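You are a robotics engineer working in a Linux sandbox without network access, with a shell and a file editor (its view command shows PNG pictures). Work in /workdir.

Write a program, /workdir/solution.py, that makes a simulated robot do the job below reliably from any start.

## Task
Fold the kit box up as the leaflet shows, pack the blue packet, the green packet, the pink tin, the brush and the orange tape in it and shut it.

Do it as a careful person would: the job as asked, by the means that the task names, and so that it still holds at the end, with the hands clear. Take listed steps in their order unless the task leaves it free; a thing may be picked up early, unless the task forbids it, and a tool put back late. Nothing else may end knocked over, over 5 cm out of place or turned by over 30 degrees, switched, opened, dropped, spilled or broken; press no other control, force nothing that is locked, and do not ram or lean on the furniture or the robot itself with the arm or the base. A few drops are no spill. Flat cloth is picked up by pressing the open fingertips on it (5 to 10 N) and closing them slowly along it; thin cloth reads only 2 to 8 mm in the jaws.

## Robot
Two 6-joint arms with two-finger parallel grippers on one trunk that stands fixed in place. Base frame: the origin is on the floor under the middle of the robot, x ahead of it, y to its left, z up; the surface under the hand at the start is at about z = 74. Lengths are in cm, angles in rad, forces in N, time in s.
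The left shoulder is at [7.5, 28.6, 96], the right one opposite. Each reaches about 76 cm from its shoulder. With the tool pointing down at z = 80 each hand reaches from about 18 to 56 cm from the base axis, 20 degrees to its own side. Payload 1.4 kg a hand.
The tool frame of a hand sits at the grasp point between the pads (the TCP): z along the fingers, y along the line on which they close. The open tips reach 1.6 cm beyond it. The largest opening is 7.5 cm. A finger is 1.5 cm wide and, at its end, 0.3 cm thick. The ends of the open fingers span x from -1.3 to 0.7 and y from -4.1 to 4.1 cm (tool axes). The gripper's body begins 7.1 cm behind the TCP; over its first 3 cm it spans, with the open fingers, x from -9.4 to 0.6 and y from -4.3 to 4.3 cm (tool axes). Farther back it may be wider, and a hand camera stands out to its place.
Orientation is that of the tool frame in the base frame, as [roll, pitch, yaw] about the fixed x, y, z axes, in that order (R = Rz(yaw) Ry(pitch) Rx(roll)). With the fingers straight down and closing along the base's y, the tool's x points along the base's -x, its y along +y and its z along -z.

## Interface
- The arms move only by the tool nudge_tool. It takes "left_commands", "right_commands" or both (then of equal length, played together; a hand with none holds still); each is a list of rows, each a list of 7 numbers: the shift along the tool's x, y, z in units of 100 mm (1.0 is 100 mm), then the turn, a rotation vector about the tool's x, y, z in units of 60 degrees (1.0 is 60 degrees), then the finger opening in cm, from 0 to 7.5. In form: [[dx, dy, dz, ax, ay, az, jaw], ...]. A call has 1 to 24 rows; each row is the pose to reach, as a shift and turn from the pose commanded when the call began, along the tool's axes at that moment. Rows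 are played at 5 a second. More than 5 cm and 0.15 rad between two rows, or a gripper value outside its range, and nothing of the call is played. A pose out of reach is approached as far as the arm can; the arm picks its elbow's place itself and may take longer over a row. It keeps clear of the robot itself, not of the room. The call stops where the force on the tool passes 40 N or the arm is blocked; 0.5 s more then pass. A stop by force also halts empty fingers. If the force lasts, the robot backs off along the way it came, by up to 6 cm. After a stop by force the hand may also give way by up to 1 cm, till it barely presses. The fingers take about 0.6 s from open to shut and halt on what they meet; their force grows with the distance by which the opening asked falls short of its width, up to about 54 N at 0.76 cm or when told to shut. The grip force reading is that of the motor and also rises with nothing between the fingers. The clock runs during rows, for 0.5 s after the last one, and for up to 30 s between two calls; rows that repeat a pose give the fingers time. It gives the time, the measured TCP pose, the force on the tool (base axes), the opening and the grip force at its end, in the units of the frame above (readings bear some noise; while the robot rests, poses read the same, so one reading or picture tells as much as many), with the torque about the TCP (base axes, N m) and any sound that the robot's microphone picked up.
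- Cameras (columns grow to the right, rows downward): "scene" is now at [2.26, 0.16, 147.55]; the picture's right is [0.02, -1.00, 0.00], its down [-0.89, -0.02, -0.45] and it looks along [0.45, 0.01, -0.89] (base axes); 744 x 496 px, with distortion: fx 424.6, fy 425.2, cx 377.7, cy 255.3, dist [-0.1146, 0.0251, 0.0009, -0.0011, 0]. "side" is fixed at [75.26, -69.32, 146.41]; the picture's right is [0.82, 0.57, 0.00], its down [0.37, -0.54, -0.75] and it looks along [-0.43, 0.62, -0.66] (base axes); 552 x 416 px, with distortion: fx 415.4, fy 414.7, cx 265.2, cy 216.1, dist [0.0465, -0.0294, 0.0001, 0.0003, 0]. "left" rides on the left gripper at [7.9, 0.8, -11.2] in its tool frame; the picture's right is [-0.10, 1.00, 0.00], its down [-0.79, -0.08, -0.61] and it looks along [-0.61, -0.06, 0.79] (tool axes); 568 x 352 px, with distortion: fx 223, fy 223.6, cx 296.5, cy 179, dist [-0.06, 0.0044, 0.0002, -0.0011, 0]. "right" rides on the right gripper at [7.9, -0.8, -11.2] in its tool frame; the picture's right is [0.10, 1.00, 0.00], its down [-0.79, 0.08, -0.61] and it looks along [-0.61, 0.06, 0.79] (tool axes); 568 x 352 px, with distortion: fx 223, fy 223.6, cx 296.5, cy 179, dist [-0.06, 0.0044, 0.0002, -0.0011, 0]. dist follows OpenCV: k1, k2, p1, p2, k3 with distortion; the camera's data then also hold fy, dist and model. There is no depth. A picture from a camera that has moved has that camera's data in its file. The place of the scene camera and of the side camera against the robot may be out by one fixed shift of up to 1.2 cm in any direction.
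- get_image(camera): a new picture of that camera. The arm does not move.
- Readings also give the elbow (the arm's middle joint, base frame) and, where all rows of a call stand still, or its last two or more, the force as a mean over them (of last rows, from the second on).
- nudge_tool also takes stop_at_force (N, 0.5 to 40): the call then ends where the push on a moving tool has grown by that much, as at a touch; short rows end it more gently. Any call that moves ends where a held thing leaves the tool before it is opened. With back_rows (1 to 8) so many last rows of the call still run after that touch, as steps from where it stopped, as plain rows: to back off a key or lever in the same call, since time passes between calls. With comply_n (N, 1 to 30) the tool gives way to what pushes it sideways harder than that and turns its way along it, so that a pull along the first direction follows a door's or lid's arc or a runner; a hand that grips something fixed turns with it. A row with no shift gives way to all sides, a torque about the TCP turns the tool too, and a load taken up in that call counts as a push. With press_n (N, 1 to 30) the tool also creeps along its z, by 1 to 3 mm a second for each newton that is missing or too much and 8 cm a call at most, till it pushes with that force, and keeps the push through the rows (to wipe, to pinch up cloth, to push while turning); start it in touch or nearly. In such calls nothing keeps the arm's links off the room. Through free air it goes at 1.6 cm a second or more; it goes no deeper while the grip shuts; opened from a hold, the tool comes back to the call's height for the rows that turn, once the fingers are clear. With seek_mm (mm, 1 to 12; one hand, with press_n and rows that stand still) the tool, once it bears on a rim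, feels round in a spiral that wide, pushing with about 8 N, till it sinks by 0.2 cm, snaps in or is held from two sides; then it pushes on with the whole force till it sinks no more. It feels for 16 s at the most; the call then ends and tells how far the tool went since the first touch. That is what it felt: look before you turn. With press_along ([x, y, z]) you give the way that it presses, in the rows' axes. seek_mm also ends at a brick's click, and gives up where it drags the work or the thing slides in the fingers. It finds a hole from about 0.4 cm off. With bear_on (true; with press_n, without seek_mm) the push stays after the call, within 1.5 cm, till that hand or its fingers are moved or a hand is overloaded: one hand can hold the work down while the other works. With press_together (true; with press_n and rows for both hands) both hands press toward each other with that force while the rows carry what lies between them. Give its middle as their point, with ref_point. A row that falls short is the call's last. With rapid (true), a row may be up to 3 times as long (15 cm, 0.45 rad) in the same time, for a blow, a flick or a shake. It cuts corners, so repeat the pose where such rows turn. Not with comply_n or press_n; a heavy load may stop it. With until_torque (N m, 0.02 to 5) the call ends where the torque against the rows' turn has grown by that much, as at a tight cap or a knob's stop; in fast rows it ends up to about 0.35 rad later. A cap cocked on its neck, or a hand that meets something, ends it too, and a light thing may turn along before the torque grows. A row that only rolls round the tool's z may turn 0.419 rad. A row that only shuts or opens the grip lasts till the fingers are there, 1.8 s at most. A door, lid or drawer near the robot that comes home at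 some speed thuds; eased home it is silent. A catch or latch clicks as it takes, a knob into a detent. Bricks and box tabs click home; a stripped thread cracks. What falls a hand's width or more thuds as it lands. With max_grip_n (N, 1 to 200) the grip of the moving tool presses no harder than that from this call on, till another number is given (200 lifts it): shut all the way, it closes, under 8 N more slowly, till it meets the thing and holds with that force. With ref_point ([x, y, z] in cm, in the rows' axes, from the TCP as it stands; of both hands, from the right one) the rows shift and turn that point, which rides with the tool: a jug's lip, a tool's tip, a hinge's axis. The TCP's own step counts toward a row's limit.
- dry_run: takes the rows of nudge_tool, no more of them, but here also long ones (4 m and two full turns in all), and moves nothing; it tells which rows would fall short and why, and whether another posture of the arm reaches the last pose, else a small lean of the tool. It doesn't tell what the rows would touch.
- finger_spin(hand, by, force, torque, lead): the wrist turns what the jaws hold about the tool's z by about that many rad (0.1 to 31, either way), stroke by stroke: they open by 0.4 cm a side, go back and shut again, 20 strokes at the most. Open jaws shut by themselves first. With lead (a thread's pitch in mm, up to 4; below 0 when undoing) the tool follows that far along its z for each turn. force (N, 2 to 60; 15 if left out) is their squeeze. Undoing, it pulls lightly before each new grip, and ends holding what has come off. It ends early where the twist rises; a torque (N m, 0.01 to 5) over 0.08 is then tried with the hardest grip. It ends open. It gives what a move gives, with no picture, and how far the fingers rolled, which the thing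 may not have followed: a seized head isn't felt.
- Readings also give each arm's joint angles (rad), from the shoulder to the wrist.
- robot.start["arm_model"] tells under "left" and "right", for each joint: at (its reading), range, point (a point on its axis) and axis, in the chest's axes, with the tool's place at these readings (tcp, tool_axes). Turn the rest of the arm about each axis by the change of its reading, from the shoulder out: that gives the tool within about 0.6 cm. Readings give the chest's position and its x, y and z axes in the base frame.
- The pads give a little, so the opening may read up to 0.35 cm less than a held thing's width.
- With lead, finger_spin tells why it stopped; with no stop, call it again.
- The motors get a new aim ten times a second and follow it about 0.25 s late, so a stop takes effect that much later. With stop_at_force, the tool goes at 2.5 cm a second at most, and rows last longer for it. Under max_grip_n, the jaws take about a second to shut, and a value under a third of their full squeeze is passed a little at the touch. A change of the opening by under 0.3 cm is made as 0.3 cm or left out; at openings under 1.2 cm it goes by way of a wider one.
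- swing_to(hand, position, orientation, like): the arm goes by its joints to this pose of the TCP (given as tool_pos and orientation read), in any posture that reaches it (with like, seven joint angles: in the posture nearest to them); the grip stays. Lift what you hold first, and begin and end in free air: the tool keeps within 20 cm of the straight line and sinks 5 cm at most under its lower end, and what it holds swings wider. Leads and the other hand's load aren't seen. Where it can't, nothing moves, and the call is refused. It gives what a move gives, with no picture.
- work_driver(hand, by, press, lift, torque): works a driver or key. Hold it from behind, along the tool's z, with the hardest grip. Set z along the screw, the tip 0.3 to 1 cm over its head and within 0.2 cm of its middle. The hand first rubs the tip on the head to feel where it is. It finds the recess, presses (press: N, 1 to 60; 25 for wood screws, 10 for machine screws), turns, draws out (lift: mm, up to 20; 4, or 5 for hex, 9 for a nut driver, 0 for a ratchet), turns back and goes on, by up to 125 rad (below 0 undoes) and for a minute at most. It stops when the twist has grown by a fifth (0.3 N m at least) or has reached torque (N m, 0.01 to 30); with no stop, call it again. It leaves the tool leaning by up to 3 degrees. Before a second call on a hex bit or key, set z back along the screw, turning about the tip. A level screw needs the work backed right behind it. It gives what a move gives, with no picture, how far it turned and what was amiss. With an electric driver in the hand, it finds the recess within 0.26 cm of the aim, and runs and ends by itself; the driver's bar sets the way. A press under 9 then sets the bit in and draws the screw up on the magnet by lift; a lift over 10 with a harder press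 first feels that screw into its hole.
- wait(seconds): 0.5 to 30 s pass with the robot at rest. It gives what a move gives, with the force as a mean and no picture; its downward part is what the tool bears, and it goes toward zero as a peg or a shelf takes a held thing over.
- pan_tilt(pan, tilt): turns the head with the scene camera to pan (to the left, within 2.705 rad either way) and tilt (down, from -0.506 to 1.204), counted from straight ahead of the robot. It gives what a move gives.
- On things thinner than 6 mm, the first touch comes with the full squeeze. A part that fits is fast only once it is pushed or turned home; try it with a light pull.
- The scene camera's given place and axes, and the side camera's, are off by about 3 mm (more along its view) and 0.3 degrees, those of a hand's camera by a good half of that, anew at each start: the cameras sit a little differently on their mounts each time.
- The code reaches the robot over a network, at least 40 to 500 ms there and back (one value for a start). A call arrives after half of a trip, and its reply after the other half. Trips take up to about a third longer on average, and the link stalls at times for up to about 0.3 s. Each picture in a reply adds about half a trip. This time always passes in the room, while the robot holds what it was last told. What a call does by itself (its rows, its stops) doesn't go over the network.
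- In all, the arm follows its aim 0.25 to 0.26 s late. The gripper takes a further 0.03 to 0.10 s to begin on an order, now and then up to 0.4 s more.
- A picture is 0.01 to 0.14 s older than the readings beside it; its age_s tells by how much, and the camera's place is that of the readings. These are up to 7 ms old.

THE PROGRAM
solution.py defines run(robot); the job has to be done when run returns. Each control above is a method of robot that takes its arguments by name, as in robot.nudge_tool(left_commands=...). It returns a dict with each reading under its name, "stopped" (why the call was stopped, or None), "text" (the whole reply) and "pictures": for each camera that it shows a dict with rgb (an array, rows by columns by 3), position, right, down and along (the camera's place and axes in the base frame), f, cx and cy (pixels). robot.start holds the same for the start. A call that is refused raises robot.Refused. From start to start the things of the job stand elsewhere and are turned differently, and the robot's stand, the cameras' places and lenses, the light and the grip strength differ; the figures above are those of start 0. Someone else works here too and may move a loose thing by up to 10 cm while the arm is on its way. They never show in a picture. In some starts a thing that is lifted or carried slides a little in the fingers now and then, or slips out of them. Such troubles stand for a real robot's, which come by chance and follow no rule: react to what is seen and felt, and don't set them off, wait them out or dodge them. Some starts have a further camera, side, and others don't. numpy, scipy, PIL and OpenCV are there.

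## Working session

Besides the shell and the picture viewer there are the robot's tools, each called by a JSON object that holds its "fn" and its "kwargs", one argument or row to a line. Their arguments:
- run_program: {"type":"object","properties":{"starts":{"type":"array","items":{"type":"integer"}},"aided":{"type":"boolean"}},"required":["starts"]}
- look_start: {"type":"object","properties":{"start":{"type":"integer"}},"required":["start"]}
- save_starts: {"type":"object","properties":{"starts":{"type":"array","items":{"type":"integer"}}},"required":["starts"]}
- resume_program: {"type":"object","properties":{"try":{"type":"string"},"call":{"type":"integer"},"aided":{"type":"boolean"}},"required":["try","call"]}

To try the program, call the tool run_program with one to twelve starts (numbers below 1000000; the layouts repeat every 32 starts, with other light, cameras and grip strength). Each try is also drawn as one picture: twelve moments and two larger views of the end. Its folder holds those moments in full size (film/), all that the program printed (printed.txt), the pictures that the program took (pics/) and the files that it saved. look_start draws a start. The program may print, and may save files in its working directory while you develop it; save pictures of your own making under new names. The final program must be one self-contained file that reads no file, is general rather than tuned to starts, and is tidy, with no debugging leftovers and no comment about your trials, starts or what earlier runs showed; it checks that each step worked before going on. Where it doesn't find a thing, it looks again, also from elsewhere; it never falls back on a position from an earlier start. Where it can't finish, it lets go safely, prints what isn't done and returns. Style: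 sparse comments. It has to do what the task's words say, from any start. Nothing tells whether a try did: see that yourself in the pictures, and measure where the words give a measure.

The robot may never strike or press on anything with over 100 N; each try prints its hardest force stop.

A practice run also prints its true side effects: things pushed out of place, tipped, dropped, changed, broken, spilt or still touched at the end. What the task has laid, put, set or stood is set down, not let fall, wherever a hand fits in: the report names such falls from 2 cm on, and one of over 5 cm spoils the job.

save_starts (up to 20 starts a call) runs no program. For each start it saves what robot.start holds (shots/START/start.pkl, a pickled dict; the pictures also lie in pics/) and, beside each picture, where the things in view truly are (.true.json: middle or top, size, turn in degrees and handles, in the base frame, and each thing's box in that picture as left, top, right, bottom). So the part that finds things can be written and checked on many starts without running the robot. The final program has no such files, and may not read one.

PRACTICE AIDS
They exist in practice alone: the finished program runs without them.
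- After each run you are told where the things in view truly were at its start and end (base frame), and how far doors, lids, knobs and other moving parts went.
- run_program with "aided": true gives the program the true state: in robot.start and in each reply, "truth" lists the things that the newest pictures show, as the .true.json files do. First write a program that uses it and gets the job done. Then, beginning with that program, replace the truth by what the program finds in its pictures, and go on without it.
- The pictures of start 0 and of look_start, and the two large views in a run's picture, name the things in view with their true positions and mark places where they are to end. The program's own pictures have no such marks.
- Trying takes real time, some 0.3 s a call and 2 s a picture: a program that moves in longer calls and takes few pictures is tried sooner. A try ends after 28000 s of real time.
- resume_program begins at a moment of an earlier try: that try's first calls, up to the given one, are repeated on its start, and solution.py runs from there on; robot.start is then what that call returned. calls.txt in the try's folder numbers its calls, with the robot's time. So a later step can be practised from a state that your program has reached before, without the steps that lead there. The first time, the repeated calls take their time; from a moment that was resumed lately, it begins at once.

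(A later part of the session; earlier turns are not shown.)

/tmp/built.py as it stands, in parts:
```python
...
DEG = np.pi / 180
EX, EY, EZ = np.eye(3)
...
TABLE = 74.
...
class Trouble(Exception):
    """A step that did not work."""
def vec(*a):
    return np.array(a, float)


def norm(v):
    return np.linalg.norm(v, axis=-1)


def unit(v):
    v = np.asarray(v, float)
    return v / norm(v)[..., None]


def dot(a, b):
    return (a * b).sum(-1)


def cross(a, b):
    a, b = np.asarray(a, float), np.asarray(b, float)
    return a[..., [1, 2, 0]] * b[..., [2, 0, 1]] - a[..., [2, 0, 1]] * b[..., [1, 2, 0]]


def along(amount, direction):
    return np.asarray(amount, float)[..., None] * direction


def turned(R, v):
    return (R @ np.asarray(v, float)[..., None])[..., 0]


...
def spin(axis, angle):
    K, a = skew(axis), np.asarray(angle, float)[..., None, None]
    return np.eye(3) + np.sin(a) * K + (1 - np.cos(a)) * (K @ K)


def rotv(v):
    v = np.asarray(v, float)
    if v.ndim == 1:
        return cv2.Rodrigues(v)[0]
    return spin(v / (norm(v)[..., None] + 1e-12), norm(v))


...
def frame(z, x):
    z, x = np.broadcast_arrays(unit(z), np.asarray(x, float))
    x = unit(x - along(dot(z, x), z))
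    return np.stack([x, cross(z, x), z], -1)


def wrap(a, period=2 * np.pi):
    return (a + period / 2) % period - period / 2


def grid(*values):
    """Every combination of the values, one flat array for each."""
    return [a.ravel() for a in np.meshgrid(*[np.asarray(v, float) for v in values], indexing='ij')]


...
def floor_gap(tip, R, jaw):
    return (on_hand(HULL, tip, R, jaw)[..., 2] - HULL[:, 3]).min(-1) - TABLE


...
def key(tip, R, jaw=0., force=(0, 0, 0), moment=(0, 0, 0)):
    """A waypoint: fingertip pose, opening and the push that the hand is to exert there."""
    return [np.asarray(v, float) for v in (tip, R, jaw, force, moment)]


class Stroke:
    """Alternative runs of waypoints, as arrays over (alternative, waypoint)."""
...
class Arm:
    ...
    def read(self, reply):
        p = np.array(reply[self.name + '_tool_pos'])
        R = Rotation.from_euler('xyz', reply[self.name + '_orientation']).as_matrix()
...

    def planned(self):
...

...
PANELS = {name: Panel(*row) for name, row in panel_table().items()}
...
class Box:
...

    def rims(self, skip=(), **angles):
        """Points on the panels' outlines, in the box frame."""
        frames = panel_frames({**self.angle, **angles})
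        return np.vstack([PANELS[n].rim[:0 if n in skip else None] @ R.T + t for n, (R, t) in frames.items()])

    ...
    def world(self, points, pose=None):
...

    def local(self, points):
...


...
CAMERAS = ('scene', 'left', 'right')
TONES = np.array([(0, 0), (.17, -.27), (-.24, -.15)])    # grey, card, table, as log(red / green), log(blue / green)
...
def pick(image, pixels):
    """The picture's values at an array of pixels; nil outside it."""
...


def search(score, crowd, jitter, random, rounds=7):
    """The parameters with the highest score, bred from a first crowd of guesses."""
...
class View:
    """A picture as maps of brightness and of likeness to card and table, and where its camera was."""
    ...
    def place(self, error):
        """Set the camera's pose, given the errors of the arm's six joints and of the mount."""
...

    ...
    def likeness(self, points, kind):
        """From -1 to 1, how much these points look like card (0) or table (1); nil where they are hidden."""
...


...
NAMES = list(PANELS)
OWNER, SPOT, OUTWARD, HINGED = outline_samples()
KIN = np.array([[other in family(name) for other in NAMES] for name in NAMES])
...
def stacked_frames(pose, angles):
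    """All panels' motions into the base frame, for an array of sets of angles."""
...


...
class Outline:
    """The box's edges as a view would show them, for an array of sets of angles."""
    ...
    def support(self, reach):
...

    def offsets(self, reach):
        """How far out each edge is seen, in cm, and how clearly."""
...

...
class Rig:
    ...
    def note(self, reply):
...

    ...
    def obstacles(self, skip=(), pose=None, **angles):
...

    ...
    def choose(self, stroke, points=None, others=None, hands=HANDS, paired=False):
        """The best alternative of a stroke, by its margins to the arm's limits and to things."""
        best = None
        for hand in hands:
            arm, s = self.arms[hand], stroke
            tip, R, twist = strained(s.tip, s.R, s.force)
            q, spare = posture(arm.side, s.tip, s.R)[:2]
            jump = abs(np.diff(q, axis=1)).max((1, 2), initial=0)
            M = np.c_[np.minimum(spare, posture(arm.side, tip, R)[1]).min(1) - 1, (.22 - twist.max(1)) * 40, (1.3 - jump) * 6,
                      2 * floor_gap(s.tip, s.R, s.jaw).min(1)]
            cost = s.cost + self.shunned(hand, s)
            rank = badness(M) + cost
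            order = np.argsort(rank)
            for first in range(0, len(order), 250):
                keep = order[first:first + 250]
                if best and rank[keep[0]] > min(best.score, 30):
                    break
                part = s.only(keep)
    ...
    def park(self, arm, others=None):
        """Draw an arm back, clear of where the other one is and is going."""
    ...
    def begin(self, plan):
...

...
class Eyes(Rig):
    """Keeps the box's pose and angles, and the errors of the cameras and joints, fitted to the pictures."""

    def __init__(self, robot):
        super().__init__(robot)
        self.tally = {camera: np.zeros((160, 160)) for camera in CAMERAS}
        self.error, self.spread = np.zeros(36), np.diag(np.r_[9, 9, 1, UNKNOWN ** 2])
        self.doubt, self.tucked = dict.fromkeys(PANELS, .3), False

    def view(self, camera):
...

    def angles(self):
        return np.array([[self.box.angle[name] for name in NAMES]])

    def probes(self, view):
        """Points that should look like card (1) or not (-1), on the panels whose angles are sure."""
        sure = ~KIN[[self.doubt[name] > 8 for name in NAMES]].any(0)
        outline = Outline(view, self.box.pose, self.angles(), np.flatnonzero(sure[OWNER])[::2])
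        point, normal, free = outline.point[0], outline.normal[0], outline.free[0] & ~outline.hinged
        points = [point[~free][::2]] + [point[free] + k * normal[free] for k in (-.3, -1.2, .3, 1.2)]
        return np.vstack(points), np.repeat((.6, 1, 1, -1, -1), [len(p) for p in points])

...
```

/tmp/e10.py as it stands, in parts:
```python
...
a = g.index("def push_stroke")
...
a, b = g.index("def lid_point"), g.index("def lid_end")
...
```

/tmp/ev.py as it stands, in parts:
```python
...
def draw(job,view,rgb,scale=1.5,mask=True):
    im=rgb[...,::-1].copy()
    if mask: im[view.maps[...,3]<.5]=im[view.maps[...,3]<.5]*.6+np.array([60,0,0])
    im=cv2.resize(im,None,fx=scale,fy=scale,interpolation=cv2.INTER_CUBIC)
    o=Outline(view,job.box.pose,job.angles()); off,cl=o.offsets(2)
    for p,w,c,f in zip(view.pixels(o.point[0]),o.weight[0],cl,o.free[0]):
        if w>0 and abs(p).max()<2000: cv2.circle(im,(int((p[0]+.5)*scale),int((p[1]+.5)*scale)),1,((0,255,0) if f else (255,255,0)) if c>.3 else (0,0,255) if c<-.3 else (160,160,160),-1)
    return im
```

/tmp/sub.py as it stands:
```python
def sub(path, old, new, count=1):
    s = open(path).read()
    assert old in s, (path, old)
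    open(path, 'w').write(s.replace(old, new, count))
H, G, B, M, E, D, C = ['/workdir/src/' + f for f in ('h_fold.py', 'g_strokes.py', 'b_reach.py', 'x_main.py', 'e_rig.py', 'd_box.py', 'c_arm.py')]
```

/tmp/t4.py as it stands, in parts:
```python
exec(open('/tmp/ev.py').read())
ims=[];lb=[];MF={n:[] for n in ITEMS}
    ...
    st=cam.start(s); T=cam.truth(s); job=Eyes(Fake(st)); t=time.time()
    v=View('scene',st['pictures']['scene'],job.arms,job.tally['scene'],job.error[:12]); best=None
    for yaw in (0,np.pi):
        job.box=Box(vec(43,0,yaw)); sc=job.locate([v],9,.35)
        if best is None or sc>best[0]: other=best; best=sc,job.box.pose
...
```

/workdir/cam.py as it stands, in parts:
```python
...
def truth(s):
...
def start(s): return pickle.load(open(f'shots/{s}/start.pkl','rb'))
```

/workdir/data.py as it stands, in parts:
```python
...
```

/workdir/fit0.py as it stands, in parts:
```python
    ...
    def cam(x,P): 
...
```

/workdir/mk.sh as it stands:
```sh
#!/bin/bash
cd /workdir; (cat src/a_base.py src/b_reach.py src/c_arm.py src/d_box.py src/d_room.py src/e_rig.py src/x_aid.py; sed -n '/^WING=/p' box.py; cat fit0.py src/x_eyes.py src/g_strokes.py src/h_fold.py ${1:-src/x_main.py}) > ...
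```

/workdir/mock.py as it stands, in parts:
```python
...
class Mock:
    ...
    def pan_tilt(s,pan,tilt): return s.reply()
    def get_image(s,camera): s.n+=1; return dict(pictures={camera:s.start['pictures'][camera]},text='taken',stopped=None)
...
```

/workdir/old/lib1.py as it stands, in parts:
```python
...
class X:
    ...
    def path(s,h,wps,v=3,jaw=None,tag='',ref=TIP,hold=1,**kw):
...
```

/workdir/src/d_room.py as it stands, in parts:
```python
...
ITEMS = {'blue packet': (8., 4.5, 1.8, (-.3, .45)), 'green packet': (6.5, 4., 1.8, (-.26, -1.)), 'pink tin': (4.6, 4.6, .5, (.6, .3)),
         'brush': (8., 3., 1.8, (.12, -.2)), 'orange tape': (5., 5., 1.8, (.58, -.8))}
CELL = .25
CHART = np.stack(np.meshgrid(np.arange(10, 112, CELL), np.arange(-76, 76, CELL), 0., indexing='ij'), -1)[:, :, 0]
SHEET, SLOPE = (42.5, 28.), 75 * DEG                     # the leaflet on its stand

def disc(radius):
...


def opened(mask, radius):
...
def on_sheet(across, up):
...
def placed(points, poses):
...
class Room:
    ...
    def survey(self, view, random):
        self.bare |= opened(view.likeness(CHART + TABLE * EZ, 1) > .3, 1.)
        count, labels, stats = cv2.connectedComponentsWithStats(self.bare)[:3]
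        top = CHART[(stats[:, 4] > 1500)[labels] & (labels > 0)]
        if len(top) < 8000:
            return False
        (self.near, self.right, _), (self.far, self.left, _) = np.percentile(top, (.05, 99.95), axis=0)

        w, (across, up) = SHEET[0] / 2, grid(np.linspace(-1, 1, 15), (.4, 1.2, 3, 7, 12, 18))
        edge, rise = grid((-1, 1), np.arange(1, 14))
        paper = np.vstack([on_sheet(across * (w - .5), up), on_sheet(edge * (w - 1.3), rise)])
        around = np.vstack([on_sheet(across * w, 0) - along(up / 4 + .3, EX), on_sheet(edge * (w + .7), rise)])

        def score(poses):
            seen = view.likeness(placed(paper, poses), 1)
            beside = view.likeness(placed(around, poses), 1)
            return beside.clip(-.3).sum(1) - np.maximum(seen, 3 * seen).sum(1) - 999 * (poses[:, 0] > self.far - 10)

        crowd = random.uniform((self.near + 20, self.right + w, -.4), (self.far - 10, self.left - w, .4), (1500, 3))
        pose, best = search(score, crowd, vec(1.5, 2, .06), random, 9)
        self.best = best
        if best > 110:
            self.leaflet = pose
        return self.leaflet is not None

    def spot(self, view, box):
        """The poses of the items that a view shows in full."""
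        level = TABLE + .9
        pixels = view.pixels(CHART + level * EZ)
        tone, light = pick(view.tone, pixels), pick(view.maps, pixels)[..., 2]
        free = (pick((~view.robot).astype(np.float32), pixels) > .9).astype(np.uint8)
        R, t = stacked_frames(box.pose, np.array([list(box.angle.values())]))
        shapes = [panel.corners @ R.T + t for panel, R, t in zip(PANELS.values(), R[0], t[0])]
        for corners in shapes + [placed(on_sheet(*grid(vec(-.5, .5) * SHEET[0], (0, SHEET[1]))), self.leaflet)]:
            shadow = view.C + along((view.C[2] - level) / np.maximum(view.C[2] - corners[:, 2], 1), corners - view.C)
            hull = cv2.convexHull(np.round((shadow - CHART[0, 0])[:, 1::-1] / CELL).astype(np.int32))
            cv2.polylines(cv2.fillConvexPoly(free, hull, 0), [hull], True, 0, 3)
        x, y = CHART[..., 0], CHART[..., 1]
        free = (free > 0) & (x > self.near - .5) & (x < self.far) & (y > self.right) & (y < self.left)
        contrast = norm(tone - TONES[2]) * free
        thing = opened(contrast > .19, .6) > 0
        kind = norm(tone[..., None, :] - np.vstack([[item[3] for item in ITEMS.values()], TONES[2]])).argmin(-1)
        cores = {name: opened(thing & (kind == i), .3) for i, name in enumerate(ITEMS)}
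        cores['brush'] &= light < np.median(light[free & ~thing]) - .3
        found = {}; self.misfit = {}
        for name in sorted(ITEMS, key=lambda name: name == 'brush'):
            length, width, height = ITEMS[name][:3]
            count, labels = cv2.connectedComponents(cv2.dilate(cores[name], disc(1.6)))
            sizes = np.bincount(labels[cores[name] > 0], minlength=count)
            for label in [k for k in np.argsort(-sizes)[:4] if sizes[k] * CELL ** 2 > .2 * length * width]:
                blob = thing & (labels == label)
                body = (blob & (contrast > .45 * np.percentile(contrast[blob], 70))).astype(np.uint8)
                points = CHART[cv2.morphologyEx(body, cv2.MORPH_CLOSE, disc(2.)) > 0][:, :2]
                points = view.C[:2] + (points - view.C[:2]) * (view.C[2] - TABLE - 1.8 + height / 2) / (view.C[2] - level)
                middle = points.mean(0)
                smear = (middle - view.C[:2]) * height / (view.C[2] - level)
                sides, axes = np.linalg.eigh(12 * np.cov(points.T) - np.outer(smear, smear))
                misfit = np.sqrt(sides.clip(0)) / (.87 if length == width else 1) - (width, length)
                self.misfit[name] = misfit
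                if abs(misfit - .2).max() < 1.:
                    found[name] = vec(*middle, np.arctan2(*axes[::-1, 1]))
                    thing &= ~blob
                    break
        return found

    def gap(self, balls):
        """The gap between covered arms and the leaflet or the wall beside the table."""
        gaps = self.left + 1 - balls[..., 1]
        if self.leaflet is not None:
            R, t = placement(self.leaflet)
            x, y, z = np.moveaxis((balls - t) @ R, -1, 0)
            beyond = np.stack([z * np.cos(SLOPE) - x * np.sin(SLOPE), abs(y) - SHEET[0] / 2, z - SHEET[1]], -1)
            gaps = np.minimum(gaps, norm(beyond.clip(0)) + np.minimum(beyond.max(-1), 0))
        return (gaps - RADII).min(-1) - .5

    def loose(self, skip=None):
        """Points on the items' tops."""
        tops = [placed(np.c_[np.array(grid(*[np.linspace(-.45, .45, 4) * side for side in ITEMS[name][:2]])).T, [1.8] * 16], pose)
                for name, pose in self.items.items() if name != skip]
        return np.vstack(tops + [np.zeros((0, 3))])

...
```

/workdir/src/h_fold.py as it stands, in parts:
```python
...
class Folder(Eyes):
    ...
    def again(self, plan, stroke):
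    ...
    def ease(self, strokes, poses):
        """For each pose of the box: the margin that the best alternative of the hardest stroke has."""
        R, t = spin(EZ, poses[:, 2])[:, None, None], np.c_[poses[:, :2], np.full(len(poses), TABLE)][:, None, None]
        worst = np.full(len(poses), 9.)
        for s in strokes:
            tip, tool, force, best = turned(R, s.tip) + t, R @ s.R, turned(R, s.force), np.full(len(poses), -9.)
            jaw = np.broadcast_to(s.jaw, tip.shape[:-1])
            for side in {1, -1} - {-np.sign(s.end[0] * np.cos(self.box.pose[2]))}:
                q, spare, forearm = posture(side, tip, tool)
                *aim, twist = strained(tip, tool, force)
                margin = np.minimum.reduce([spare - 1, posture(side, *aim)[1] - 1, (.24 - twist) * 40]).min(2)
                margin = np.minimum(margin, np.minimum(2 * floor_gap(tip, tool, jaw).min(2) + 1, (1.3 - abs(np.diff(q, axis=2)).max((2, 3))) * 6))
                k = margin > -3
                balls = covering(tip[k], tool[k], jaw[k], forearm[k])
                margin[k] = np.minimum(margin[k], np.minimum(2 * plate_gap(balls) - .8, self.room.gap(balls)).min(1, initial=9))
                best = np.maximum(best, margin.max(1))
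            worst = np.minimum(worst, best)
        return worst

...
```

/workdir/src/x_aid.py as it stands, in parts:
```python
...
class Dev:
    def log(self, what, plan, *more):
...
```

View /workdir/v/a.png

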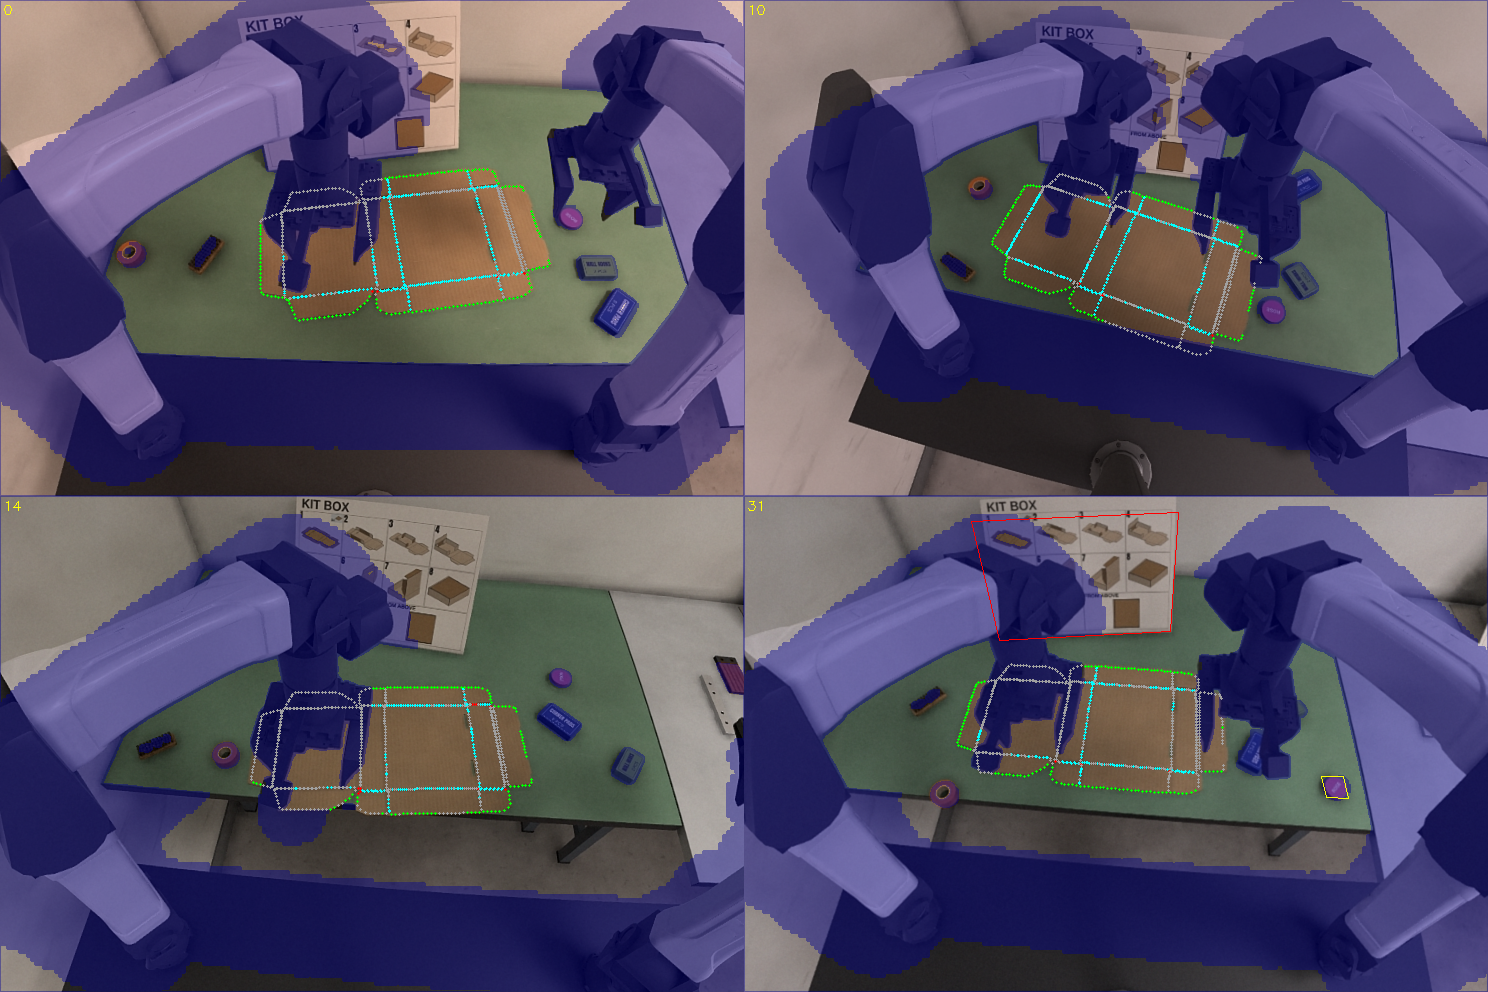

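```bash
cd /workdir; python3 - <<'E'
import sys; sys.path.append('/tmp')
from sub import *
R='src/d_room.py'
sub(R,"SHEET, SLOPE = (42.5, 28.), 75 * DEG   ","SHEET, SLOPE = (42.5, 31.5), 75 * DEG  ")
sub(R,"""        free = (free > 0) & (x > self.near - .5) & (x < self.far) & (y > self.right) & (y < self.left)
        contrast = norm(tone - TONES[2]) * free
        thing = opened(contrast > .19, .6) > 0
""","""        free = (free > 0) & (x > self.near - 4 * (norm(tone) > .35)) & (x < self.far) & (y > self.right) & (y < self.left)
        contrast = norm(tone - TONES[2]) * free
        thing = opened(contrast > .19, .6) > 0
""")
sub(R,"abs(misfit - .2).max() < 1.:","abs(misfit - .2 - .4 * (name != 'brush')).max() < 1.1:")
sub(R,"if best > 110:","if best > 150:")
sub(R,"""    def loose(self, skip=None):""","""    def footing(self, tip, force):
        \"\"\"How well the table bears fingertips that press down.\"\"\"
        return np.where(force[..., 2] < -5, 2 * (tip[..., 0] - self.near - 1), 9).min(-1)

    def loose(self, skip=None):""")
sub(E,"2 * floor_gap(s.tip, s.R, s.jaw).min(1)]","2 * floor_gap(s.tip, s.R, s.jaw).min(1), self.room.footing(s.tip, s.force)]")
sub(H,"""                k = margin > -3
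""","""                margin = np.minimum(margin, self.room.footing(tip, force))
                k = margin > -3
""")
E
cat > src/f_eyes.py <<'E'

# ---------------------------------------------------------------- watching the box

MOUNT = np.r_[[.13] * 3, [.17 * DEG] * 3]
UNKNOWN = np.r_[[DEG] * 6, [.6] * 3, [.3 * DEG] * 3, [2 * DEG] * 6, MOUNT, [2 * DEG] * 6, MOUNT]
UNSTEADY = np.r_[vec(.1, .1, .1, .3, .3, .3) * DEG, MOUNT / 6]
GROUPS = [['side+'], ['side-'], ['front', 'top', 'inner'], ['back', 'lid'], ['wing+'], ['wing-'], ['flap']] + [[n] for n in NAMES if 'ear' in n]
FIXED = .1                                               # the doubt, in degrees, about a crease that cannot move


class Eyes(Rig):
    """Keeps the box's pose and angles, and the errors of the cameras and joints, fitted to the pictures."""

    def __init__(self, robot):
        super().__init__(robot)
        self.tally = {camera: np.zeros((160, 160)) for camera in CAMERAS}
        self.error, self.spread = np.zeros(36), np.diag(UNKNOWN ** 2)
        self.doubt, self.tucked = dict.fromkeys(PANELS, FIXED), False

    def view(self, camera, reply=None):
        picture = self.note(reply or self.robot.get_image(camera=camera))['pictures'][camera]
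        return View(camera, picture, self.arms, self.tally[camera], self.error.reshape(3, 12)[CAMERAS.index(camera)])

    def expect(self, name, angle, doubt=15.):
        self.box.angle[name], self.doubt[name] = angle, doubt

    def probes(self, view):
        """Points that should look like card (1) or not (-1), on the panels whose angles are sure."""
        sure = ~KIN[[self.doubt[name] > (3 if name in ('back', 'lid') else 8) for name in NAMES]].any(0)
        outline = Outline(view, self.box.pose, self.box.angles(), np.flatnonzero(sure[OWNER])[::2])
        point, normal, free = outline.point[0], outline.normal[0], outline.free[0]
        points = [point[~free][::2]] + [point[free] + k * normal[free] for k in (-.3, -1.2, .3, 1.2)]
        return np.vstack(points), np.repeat((.6, 1, 1, -1, -1), [len(p) for p in points])

    def locate(self, views, shift):
        """Search for the box's pose within about so many cm; gives how well the best one fits."""
        probes = [(view, self.box.local(points), signs) for view in views for points, signs in [self.probes(view)]]
        spread, old = shift * vec(1, 1, .04), self.box.pose

        def score(poses):
            return sum(view.likeness(placed(points, poses), 0) @ signs for view, points, signs in probes) - dot(*[(poses - old) / spread] * 2)

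        crowd = old + spread * self.random.normal(size=(int(150 * shift), 3))
        self.box.pose, best = search(score, np.vstack([old, crowd]), spread * .8 / shift ** .5, self.random)
        return best

    def align(self, view):
        """A first guess of the errors of a hand that is not calibrated yet."""
        (points, signs), own = self.probes(view), np.repeat(CAMERAS, 12) == view.camera
        root = np.linalg.cholesky(self.spread[own][:, own])

        def score(draws):
            twist = draws @ (view.twists @ root).T
            return view.likeness((points - view.C - twist[:, None, :3]) @ rotv(twist[:, 3:]) + view.C, 0) @ signs - dot(draws, draws) / 2

        return own * np.tile(root @ search(score, self.random.normal(size=(600, 12)), .5, self.random, 8)[0], 3)

    def scan(self, views, group):
        """Try other angles for a group of creases."""
        index, doubt = [NAMES.index(name) for name in group], np.array([self.doubt[name] for name in group])
        old, chosen = self.box.angles(), np.flatnonzero(KIN[index[0]][OWNER])[::2]
        low, high = -50 if 'ear' in group[0] else -10 if 'lid' in group else -3, 112

        def score(values):
            angles = np.repeat(old, len(values), 0)
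            angles[:, index] = values
            far = dot(*[(values - old[0, index]) / np.maximum(doubt, 4)] * 2)
            return (sum(Outline(view, self.box.pose, angles, chosen).support(2 if view.arm else 1) for view in views)
                    - 4 * np.log(1 + far / 2) - 99 * ((values < low) | (values > high)).any(1))

        if len(group) == 1:
            crowd, rounds = np.arange(low, high, 3.)[:, None], 1
        else:
            draws = self.random.normal(size=(300 if doubt.max() > 5 else 60, len(group)))
            draws[::2] *= 2.5
            crowd, rounds = np.clip(old[0, index] + np.maximum(doubt, 3) * draws, low, high), 3
        best = search(score, np.vstack([old[0, index], crowd]), 3., self.random, rounds)[0]
        for name, angle, was in zip(group, best, old[0, index]):
            self.expect(name, angle, np.clip(abs(angle - was), self.doubt[name], max(10, self.doubt[name])))

    def refine(self, views, angles, guess):
        """Fit everything to the edges; also gives the share of the box's contour that is seen where it should be."""
        n, noise = len(NAMES), np.zeros(12 * len(views))
        x, mean = np.r_[self.box.pose, guess, self.box.angles()[0], noise], np.r_[self.box.pose, self.error, angles, noise]
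        known = np.diag(np.r_[.7, .7, .03, UNKNOWN, list(self.doubt.values()), np.tile(UNSTEADY, len(views))] ** -2.)
        known[3:39, 3:39] = np.linalg.inv(self.spread)
        for reach in (5, 4, 3, 2):
            angles, rows = x[None, 39:39 + n], []
            R, t = (a[0] for a in stacked_frames(x[:3], angles))
            axes, creases = turned(R, [p.axis for p in PANELS.values()]), turned(R, [p.crease for p in PANELS.values()]) + t
            for k, view in enumerate(views):
                lasting, passing = 3 + 12 * CAMERAS.index(view.camera) + np.arange(12), 39 + n + 12 * k + np.arange(12)
                view.place(x[lasting] + x[passing])
                outline = Outline(view, x[:3], angles)
                (offset, clarity), point, normal = outline.offsets(reach + 2 * bool(view.arm)), outline.point[0], outline.normal[0]
                J, contour = np.zeros((len(point), len(x))), outline.free[0] & ~HINGED
                J[:, :3] = np.c_[normal[:, :2], cross(point - vec(*x[:2], 0), normal)[:, 2]]
                J[:, lasting] = J[:, passing] = -np.c_[normal, cross(point - view.C, normal)] @ view.twists
                J[:, 40:39 + n] = (dot(cross(axes, point[:, None] - creases), normal[:, None]) * KIN.T[OWNER])[:, 1:] * DEG
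                sigma = np.hypot(outline.scale[0], np.where(contour, .06, .13))
                rows.append((J / sigma[:, None], offset / sigma, clarity, contour))
            J, offset, clarity, contour = (np.concatenate(a) for a in zip(*rows))
            step = np.zeros(len(x))
            for width in np.maximum(reach / vec(1.5, 2.5, 3.5), 1.2):
                weight = .4 * np.clip(clarity, 0, 1.5) * (clarity > .15) / (1 + ((offset - J @ step) / width) ** 2) ** 2
                total = known + J.T @ (J * weight[:, None])
                step = np.linalg.solve(total, J.T @ (weight * offset) - known @ (x - mean))
            x = x + step
        seen = contour & (abs(clarity) > .3)
        return x, np.linalg.inv(total), ((clarity > .3) & (abs(offset - J @ step) < 2))[seen].sum() / (seen.sum() + 5)

    def fit(self, views, shift, learn=False):
        """Update the box, and if wanted the errors, from pictures; gives whether they agree with the result."""
        pose, angles, doubt, guess = self.box.pose, self.box.angles()[0], dict(self.doubt), self.error
        self.locate(views[:1] if learn else views, shift)
        for view in views[1:] if learn else ():
            guess = guess + self.align(view)
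        for group in GROUPS:
            if self.doubt[group[0]] > FIXED:
                self.scan(views, group)
        x, spread, self.share = self.refine(views, angles, guess)
        if self.share < .6:
            self.box.pose, self.box.angle, self.doubt = pose, dict(zip(NAMES, angles)), doubt
            return False
        self.box.pose = x[:3]
        for name, angle, variance in zip(NAMES, x[39:], np.diag(spread)[39:]):
            if doubt[name] > FIXED:
                self.expect(name, np.clip(angle, -55, 115), variance ** .5 + FIXED)
        if learn:
            self.error, self.spread = x[3:39], spread[3:39, 3:39]
            for arm, error in zip(self.arms.values(), self.error.reshape(3, 12)[1:, :6]):
                arm.way, arm.offset = arm.way + error - arm.offset, error
        return True

    def glance(self, hand=None, shift=1.5, learn=False):
        """Look with the head and a hand; gives whether the box was made out."""
        self.doubt = {name: np.hypot(doubt, 1.5 * (doubt > FIXED)) for name, doubt in self.doubt.items()}
        self.views = [self.view(camera) for camera in ('scene', hand) if camera]
        if not (self.fit(self.views, shift, learn) or self.fit(self.views, 7, learn)):
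            return False
        self.room.items.update(self.room.spot(self.views[0], self.box))
        return True

    def look(self, hand=None, shift=1.5):
        if not self.glance(hand, shift):
            raise Trouble('the box is not seen where it should be')

    def viewpoint(self, arm, target, tilt=.3, roll=0.):
        """Take a hand to about the target, its camera looking outward from there."""
        shoulder = vec(6, 30 * arm.side, target[2])
        out, (back, up, share) = unit(target - shoulder), grid((0, 3, 6, 10, 15), (0, 3, 7), (1, .5))
        R = rotv(cross(out, EZ) * tilt) @ spin(EZ, roll * share * arm.side) @ frame(-EZ, -out)
        stroke = Stroke([key(target - along(back, out) + along(up, EZ), R, 3.)], (back + up) / 4 - share)
        self.begin(self.choose(stroke, self.obstacles(), hands=[arm.name]))

    def stand_back(self):
        for arm in sorted(self.arms.values(), key=lambda arm: -arm.planned()[0][2]):
            self.park(arm)

    def review(self):
        """Look from wherever it takes to make out the box again."""
        self.stand_back()
        if self.glance(shift=6):
            return
        self.doubt = {name: 20. if doubt > FIXED else doubt for name, doubt in self.doubt.items()}
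        for arm in self.arms.values():
            self.viewpoint(arm, vec(self.box.pose[0] - 6, self.box.pose[1] + 10 * arm.side, TABLE + 18))
            if self.glance(arm.name, 4):
                return

    def find_blank(self):
        self.room.survey(self.view('scene', self.robot.start), self.random)
        self.stand_back()
        for pan, tilt in ((0, 1.07), (0, .9), (.3, 1.07), (-.3, 1.07)):
            self.robot.pan_tilt(pan=pan, tilt=tilt)
            view, guesses = self.view('scene'), []
            for x, y, yaw in zip(*grid([43], (-12, 12), (0, np.pi))):
                self.box = Box((x, y, yaw))
                guesses.append((self.locate([view], 9), tuple(self.box.pose)))
            self.box = Box(max(guesses)[1])
            if self.room.survey(view, self.random) and self.glance(learn=True):
                return
        raise Trouble('the blank and the leaflet are not found')

    def calibrate(self):
        """Both hands look at the flat blank from several sides, which shows the errors of their joints."""
        for arm in self.arms.values():
            good = 0
            for x, y, z, tilt, roll in ((-4, 16, 16, .2, 0), (-6, 13, 12, .3, 1.1), (6, 14, 14, .6, -.9), (-8, 18, 10, 0, -.5),
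                                        (-10, -3, 12, .3, .6), (-2, 3, 11, .5, -.4), (-8, 8, 18, .1, .3), (0, 10, 15, .3, -.2)):
                if good < 6:
                    self.viewpoint(arm, self.box.world(8 * EY) + vec(x, y * arm.side, z), tilt, roll)
                    good += self.glance(arm.name, learn=True)
            if good < 3:
                raise Trouble(f'the {arm.name} camera does not make out the blank')
        self.doubt = dict.fromkeys(PANELS, 1.)
E
python3 - <<'E'
import sys; sys.path.append('/tmp')
from sub import *
sub(D,"""    def rims(self, skip=(), **angles):""","""    def angles(self):
        return np.array([list(self.angle.values())])

    def rims(self, skip=(), **angles):""")
sub('/workdir/src/d_room.py',"np.array([list(box.angle.values())])","box.angles()")
sub('/tmp/ev.py',"job.angles()","job.box.angles()")
sub('/tmp/t4.py',"job.locate([v],9,.35)","job.locate([v],9)")
E
python3 /tmp/t4.py 2>&1 | grep -v None | cut -c1-120 | tail -26
cat > /tmp/t6.py <<'E'
exec(open('/tmp/ev.py').read())
out=[]
for s in range(32):
    st=cam.start(s); T=cam.truth(s)
    for n in ITEMS:
        if n in T:
            c=vec(*T[n]['centre']); side=1 if c[1]>0 else -1; d=c[:2]-(6,30*side)
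            out.append((norm(d),s,n,c[:2],wrap(T[n]['yaw']-np.arctan2(d[1],d[0])/DEG,180)))
out.sort(key=lambda a:-a[0]); print(len(out), np.percentile([o[0] for o in out],[0,5,25,50,75,90,100]))
for o in out[:34]: print('%.0f s%d %s %s rel %.0f'%o,end=' | ')
E
python3 /tmp/t6.py
```

```text
1 342/236 [ 1.  -0.4 -0.5] [ 25.  96. -61.  54.] 209 [66.  4. -0.] 0.5/1 hid hid 0.4/0 0.7/0 0.3s
3 272/181 [ 0.3 -0.8  0. ] [ 29. 100. -47.  68.] 175 [73.  4. -2.] 0.5/0 0.3/-1 0.2/0 1.1/10 MISS 0.3s
4 347/245 [ 1.1 -0.3 -0.6] [ 35. 105. -56.  59.] 213 [81.  1. -7.] 0.4/2 0.3/-2 0.1/0 0.3/-1 MISS 0.3s
5 328/229 [-0.6 -0.7 -0.4] [ 28.  98. -46.  68.] 173 [73. 18.  4.] hid 0.2/-1 hid 0.5/1 MISS 0.3s
7 335/238 [-0.4 -0.7 -0. ] [ 34. 103. -57.  59.] 187 [75. -2. -7.] 0.1/0 0.1/-1 0.3/0 0.2/1 0.2/0 0.3s
8 374/250 [-0.4  0.5  0.7] [ 24.  93. -56.  60.] 203 [66. -3.  4.] 0.2/1 0.2/4 0.3/0 0.5/0 MISS 0.4s
9 313/225 [ 0.3 -0.4 -0.6] [ 24.  94. -52.  65.] 180 [65.  6.  8.] 0.4/0 0.3/-1 0.2/0 0.5/0 MISS 0.3s
11 366/254 [ 0.1 -0.2  0.1] [ 29. 100. -52.  65.] 215 [72.  8.  7.] 0.5/2 0.6/-1 0.3/0 0.4/0 MISS 0.3s
12 367/256 [0.5 1.  0.5] [ 24.  95. -56.  61.] 217 [66. 11. 11.] 0.5/3 0.3/3 0.2/0 MISS MISS 0.3s
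16 308/201 [ 0.2  0.2 -0.2] [ 34. 104. -56.  60.] 213 [74.  7.  9.] hid hid hid 0.2/0 MISS 0.3s
18 338/240 [-0.3  0.3  0.1] [ 19.  89. -51.  66.] 173 [66.  5. -2.] 0.4/0 0.4/0 hid 0.3/0 0.4/0 0.3s
20 323/222 [-0.3 -0.2 -0.4] [ 34. 104. -56.  60.] 190 [78. -2. 13.] hid 1.0/1 hid 0.1/0 MISS 0.3s
21 370/165 [-0.3 -0.8  0. ] [ 20.  88. -37.  76.] 198 [58. 31. 10.] 0.5/0 0.3/0 0.4/0 MISS MISS 0.3s
22 375/257 [-0.7 -0.5 -0.1] [ 24.  93. -66.  49.] 188 [ 67. -18.  -4.] 0.4/1 0.3/-4 0.4/0 0.3/0 0.2/0 0.3s
24 266/202 [ 0.2  0.3 -0.1] [ 19.  90. -60.  56.] 184 [ 60. -16.  -2.] 0.5/-6 0.5/-1 0.4/0 0.2/0 0.7/0 0.3s
27 338/247 [ 0.1 -0.9 -0.3] [ 29. 100. -58.  59.] 214 [67. -5.  0.] 0.8/1 1.0/4 0.6/0 0.2/0 MISS 0.3s
28 339/244 [0.9 0.4 0.2] [ 25.  96. -56.  61.] 208 [67. 12. -0.] 0.9/19 0.6/0 0.4/0 0.4/0 MISS 0.3s
29 354/251 [0.4 0.5 0.3] [ 34. 104. -61.  56.] 214 [75. -4. 12.] 0.3/-1 0.3/0 0.2/0 0.4/0 0.4/0 0.3s
30 356/248 [ 0.7 -0.6 -0.2] [ 30. 100. -47.  69.] 210 [71. 17. -6.] 0.5/0 0.5/-3 0.2/0 0.4/0 0.4/0 0.3s
blue packet [0.6  0.62] [0.3  0.27]
green packet [0.78 0.54] [0.26 0.41]
pink tin [0.28 0.81] [0.08 0.09]
brush [0.24 0.21] [0.29 0.2 ]
orange tape [0.43 1.48] [0.09 0.16]
160 [18.42 26.52 35.56 43.25 52.78 59.85 72.02]
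72 s16 green packet [ 78.  -31.6] rel 79 | 70 s25 pink tin [ 75.1 -38.5] rel 54 | 66 s23 green packet [ 71.5 -21.8] rel -77 | 66 s21 pink tin [64.9 -0.4] rel -1 | 64 s11 orange tape [69.8 36.7] rel -53 | 63 s28 blue packet [ 69.1 -23.1] rel -64 | 63 s5 pink tin [65.2 -8.7] rel -23 | 63 s7 pink tin [ 67.9 -40.1] rel -42 | 62 s14 pink tin [ 68.1 -36.1] rel -1 | 62 s5 brush [66.2 45.7] rel 36 | 61 s6 pink tin [ 66.6 -28.3] rel -67 | 61 s26 orange tape [65.9 20.7] rel -55 | 61 s29 pink tin [ 66.1 -37. ] rel 39 | 60 s4 blue packet [ 66.5 -30. ] rel -73 | 60 s7 green packet [ 66.1 -29. ] rel 41 | 60 s20 orange tape [65.7 25.1] rel 85 | 60 s9 brush [63.5 46.6] rel -61 | 59 s12 blue packet [ 65.3 -30.3] rel -83 | 59 s7 orange tape [65.  32.8] rel -48 | 59 s11 pink tin [ 64.7 -28.5] rel 77 | 59 s2 pink tin [ 64.6 -27.5] rel 3 | 58 s2 blue packet [ 62.6 -43.4] rel 11 | 58 s1 brush [63.3 35.3] rel -81 | 57 s4 orange tape [63.  34.1] rel -6 | 57 s27 orange tape [62.8 32.6] rel 27 | 56 s11 green packet [ 61.7 -36.9] rel -14 | 56 s20 pink tin [ 61.9 -27. ] rel 71 | 56 s13 blue packet [ 61.4 -26. ] rel 54 | 55 s21 green packet [ 59.5 -16.2] rel 31 | 55 s30 pink tin [ 61.1 -31.7] rel -14 | 55 s10 blue packet [ 60.6 -29.5] rel -50 | 55 s22 green packet [ 58.  -46.4] rel 20 | 54 s8 green packet [ 59.4 -39.3] rel -70 | 54 s25 green packet [ 59.6 -37.2] rel 40 | 
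```

```bash
cd /workdir; python3 - <<'E'
import sys; sys.path.append('/tmp')
from sub import *
R='src/d_room.py'
s=open(R).read(); a=s.index("    def spot("); b=s.index("    def gap(")
s=s[:a]+'''    def spot(self, view, box):
        """The poses of the items that a view shows in full, on the table or on the card."""
        level = TABLE + .9
        pixels = view.pixels(CHART + level * EZ)
        tone, light, free = pick(view.tone, pixels), pick(view.maps, pixels)[..., 2], pick(np.float32(~view.robot), pixels) > .9

        def behind(shapes):
            mask = np.zeros(light.shape, np.uint8)
            for corners in shapes:
                shadow = view.C + along((view.C[2] - level) / np.maximum(view.C[2] - corners[:, 2], 1), corners - view.C)
                cv2.fillConvexPoly(mask, cv2.convexHull(np.round((shadow - CHART[0, 0])[:, 1::-1] / CELL).astype(np.int32)), 1)
            return cv2.dilate(mask, disc(.5)) > 0

        R, t = stacked_frames(box.pose, box.angles())
        card = behind(panel.corners @ R.T + t for panel, R, t in zip(PANELS.values(), R[0], t[0]))
        x, y = CHART[..., 0], CHART[..., 1]
        free &= ~behind([placed(on_sheet(*grid(vec(-.5, .5) * SHEET[0], (0, SHEET[1]))), self.leaflet)])
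        free &= (x > self.near - 4 * (norm(tone) > .35)) & (x < self.far) & (y > self.right) & (y < self.left)
        off_table, off_card = norm(tone - TONES[2]), norm(tone - 1.2 * TONES[1]) - .12
        dark = np.median(light[free & (off_table < .15)]) - light if (free & (off_table < .15)).any() else 0 * light
        contrast = np.where(card, np.maximum(np.minimum(off_table, off_card), dark - .9), off_table) * free
        thing = opened(contrast > .19, .6) > 0
        kind = norm(tone[..., None, :] - np.vstack([[item[3] for item in ITEMS.values()], TONES[2]])).argmin(-1)
        found = {}; self.misfit = {}; self.maps = contrast, dark
        for name in sorted(ITEMS, key=lambda name: name == 'brush'):
            length, width, height = ITEMS[name][:3]
            core = opened(thing & (kind == list(ITEMS).index(name)) & ((dark > .3) | (name != 'brush')), .3)
            count, labels = cv2.connectedComponents(cv2.dilate(core, disc(1.6)))
            sizes = np.bincount(labels[core > 0], minlength=count)
            for label in [k for k in np.argsort(-sizes)[:4] if sizes[k] * CELL ** 2 > .2 * length * width]:
                blob = thing & (labels == label)
                shape = cv2.morphologyEx(np.float32(blob & (contrast > .45 * np.percentile(contrast[blob], 70))), cv2.MORPH_CLOSE, disc(2.))
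                points = CHART[labels == label][:, :2]
                for z in (TABLE + 1.8 - height, TABLE + 1.8):
                    seen = view.C[:2] + (points - view.C[:2]) * (view.C[2] - level) / (view.C[2] - z)
                    points = points[pick(shape, (seen - CHART[0, 0, :2])[:, ::-1] / CELL) > .5]
                if len(points) < 50:
                    continue
                sides, axes = np.linalg.eigh(np.cov(points.T) * (16 if length == width else 12))
                misfit = self.misfit[name] = np.sqrt(abs(sides)) - (width, length)
                if abs(misfit).max() < 1.1:
                    found[name] = vec(*points.mean(0), np.arctan2(*axes[::-1, 1]))
                    thing &= ~blob
                    break
        return found

'''+s[b:]
open(R,'w').write(s)
E
python3 /tmp/t4.py 2>&1 | grep -v None | cut -c1-120 | tail -26
```

```text
1 342/236 [ 1.  -0.4 -0.5] [ 25.  96. -61.  54.] 209 [66.  4. -0.] 0.5/-1 hid hid 0.4/0 0.6/0 0.3s
3 272/181 [ 0.3 -0.8  0. ] [ 29. 100. -47.  68.] 175 [73.  4. -2.] 0.5/-1 0.2/1 0.3/0 hid 0.4/0 0.3s
4 347/245 [ 1.1 -0.3 -0.6] [ 35. 105. -56.  59.] 213 [81.  1. -7.] 0.3/0 0.2/0 0.1/0 0.3/-1 0.3/0 0.3s
5 328/229 [-0.6 -0.7 -0.4] [ 28.  98. -46.  68.] 173 [73. 18.  4.] hid 0.1/0 hid 0.5/1 0.2/0 0.3s
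7 335/238 [-0.4 -0.7 -0. ] [ 34. 103. -57.  59.] 187 [75. -2. -7.] 0.1/1 0.1/1 0.3/0 0.2/2 0.1/0 0.4s
8 374/250 [-0.4  0.5  0.7] [ 24.  93. -56.  60.] 203 [66. -3.  4.] 0.2/0 0.2/0 0.3/0 0.6/1 0.4/0 0.4s
9 313/225 [ 0.3 -0.4 -0.6] [ 24.  94. -52.  65.] 180 [65.  6.  8.] 0.4/0 0.3/1 0.3/0 0.5/0 0.7/0 0.4s
11 366/254 [ 0.1 -0.2  0.1] [ 29. 100. -52.  65.] 215 [72.  8.  7.] 0.5/0 0.6/0 0.3/0 0.4/0 0.6/0 0.3s
12 367/256 [0.5 1.  0.5] [ 24.  95. -56.  61.] 217 [66. 11. 11.] 0.4/0 0.2/1 0.1/0 0.3/0 0.6/0 0.3s
16 308/201 [ 0.2  0.2 -0.2] [ 34. 104. -56.  60.] 213 [74.  7.  9.] hid hid hid 0.3/0 0.3/0 0.4s
18 338/240 [-0.3  0.3  0.1] [ 19.  89. -51.  66.] 173 [66.  5. -2.] 0.3/-1 0.3/1 hid 0.2/0 0.4/0 0.4s
20 323/222 [-0.3 -0.2 -0.4] [ 34. 104. -56.  60.] 190 [78. -2. 13.] hid hid hid 0.2/0 0.6/0 0.4s
21 370/165 [-0.3 -0.8  0. ] [ 20.  88. -37.  76.] 198 [58. 31. 10.] 0.4/0 0.3/3 0.4/0 MISS 0.2/0 0.4s
22 375/257 [-0.7 -0.5 -0.1] [ 24.  93. -66.  49.] 188 [ 67. -18.  -4.] 0.3/0 0.3/0 0.4/0 0.3/0 0.1/0 0.4s
24 266/202 [ 0.2  0.3 -0.1] [ 19.  90. -60.  56.] 184 [ 60. -16.  -2.] 0.5/-1 0.5/0 0.4/0 0.2/0 0.7/0 0.4s
27 338/247 [ 0.1 -0.9 -0.3] [ 29. 100. -58.  59.] 214 [67. -5.  0.] 0.8/0 0.9/0 0.6/0 0.2/0 0.5/0 0.4s
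28 339/244 [0.9 0.4 0.2] [ 25.  96. -56.  61.] 208 [67. 12. -0.] 0.8/18 0.6/1 0.4/0 0.4/0 0.7/0 0.4s
29 354/251 [0.4 0.5 0.3] [ 34. 104. -61.  56.] 214 [75. -4. 12.] 0.2/0 0.2/0 0.2/0 0.3/0 0.4/0 0.4s
30 356/248 [ 0.7 -0.6 -0.2] [ 30. 100. -47.  69.] 210 [71. 17. -6.] 0.5/0 0.5/-1 0.2/0 0.3/-2 0.4/0 0.4s
blue packet [-0.1  -0.17] [0.18 0.22]
green packet [-0.18 -0.01] [0.16 0.27]
pink tin [0.21 0.42] [0.08 0.07]
brush [-0.5  -0.61] [0.24 0.23]
orange tape [0.15 0.37] [0.09 0.11]
```

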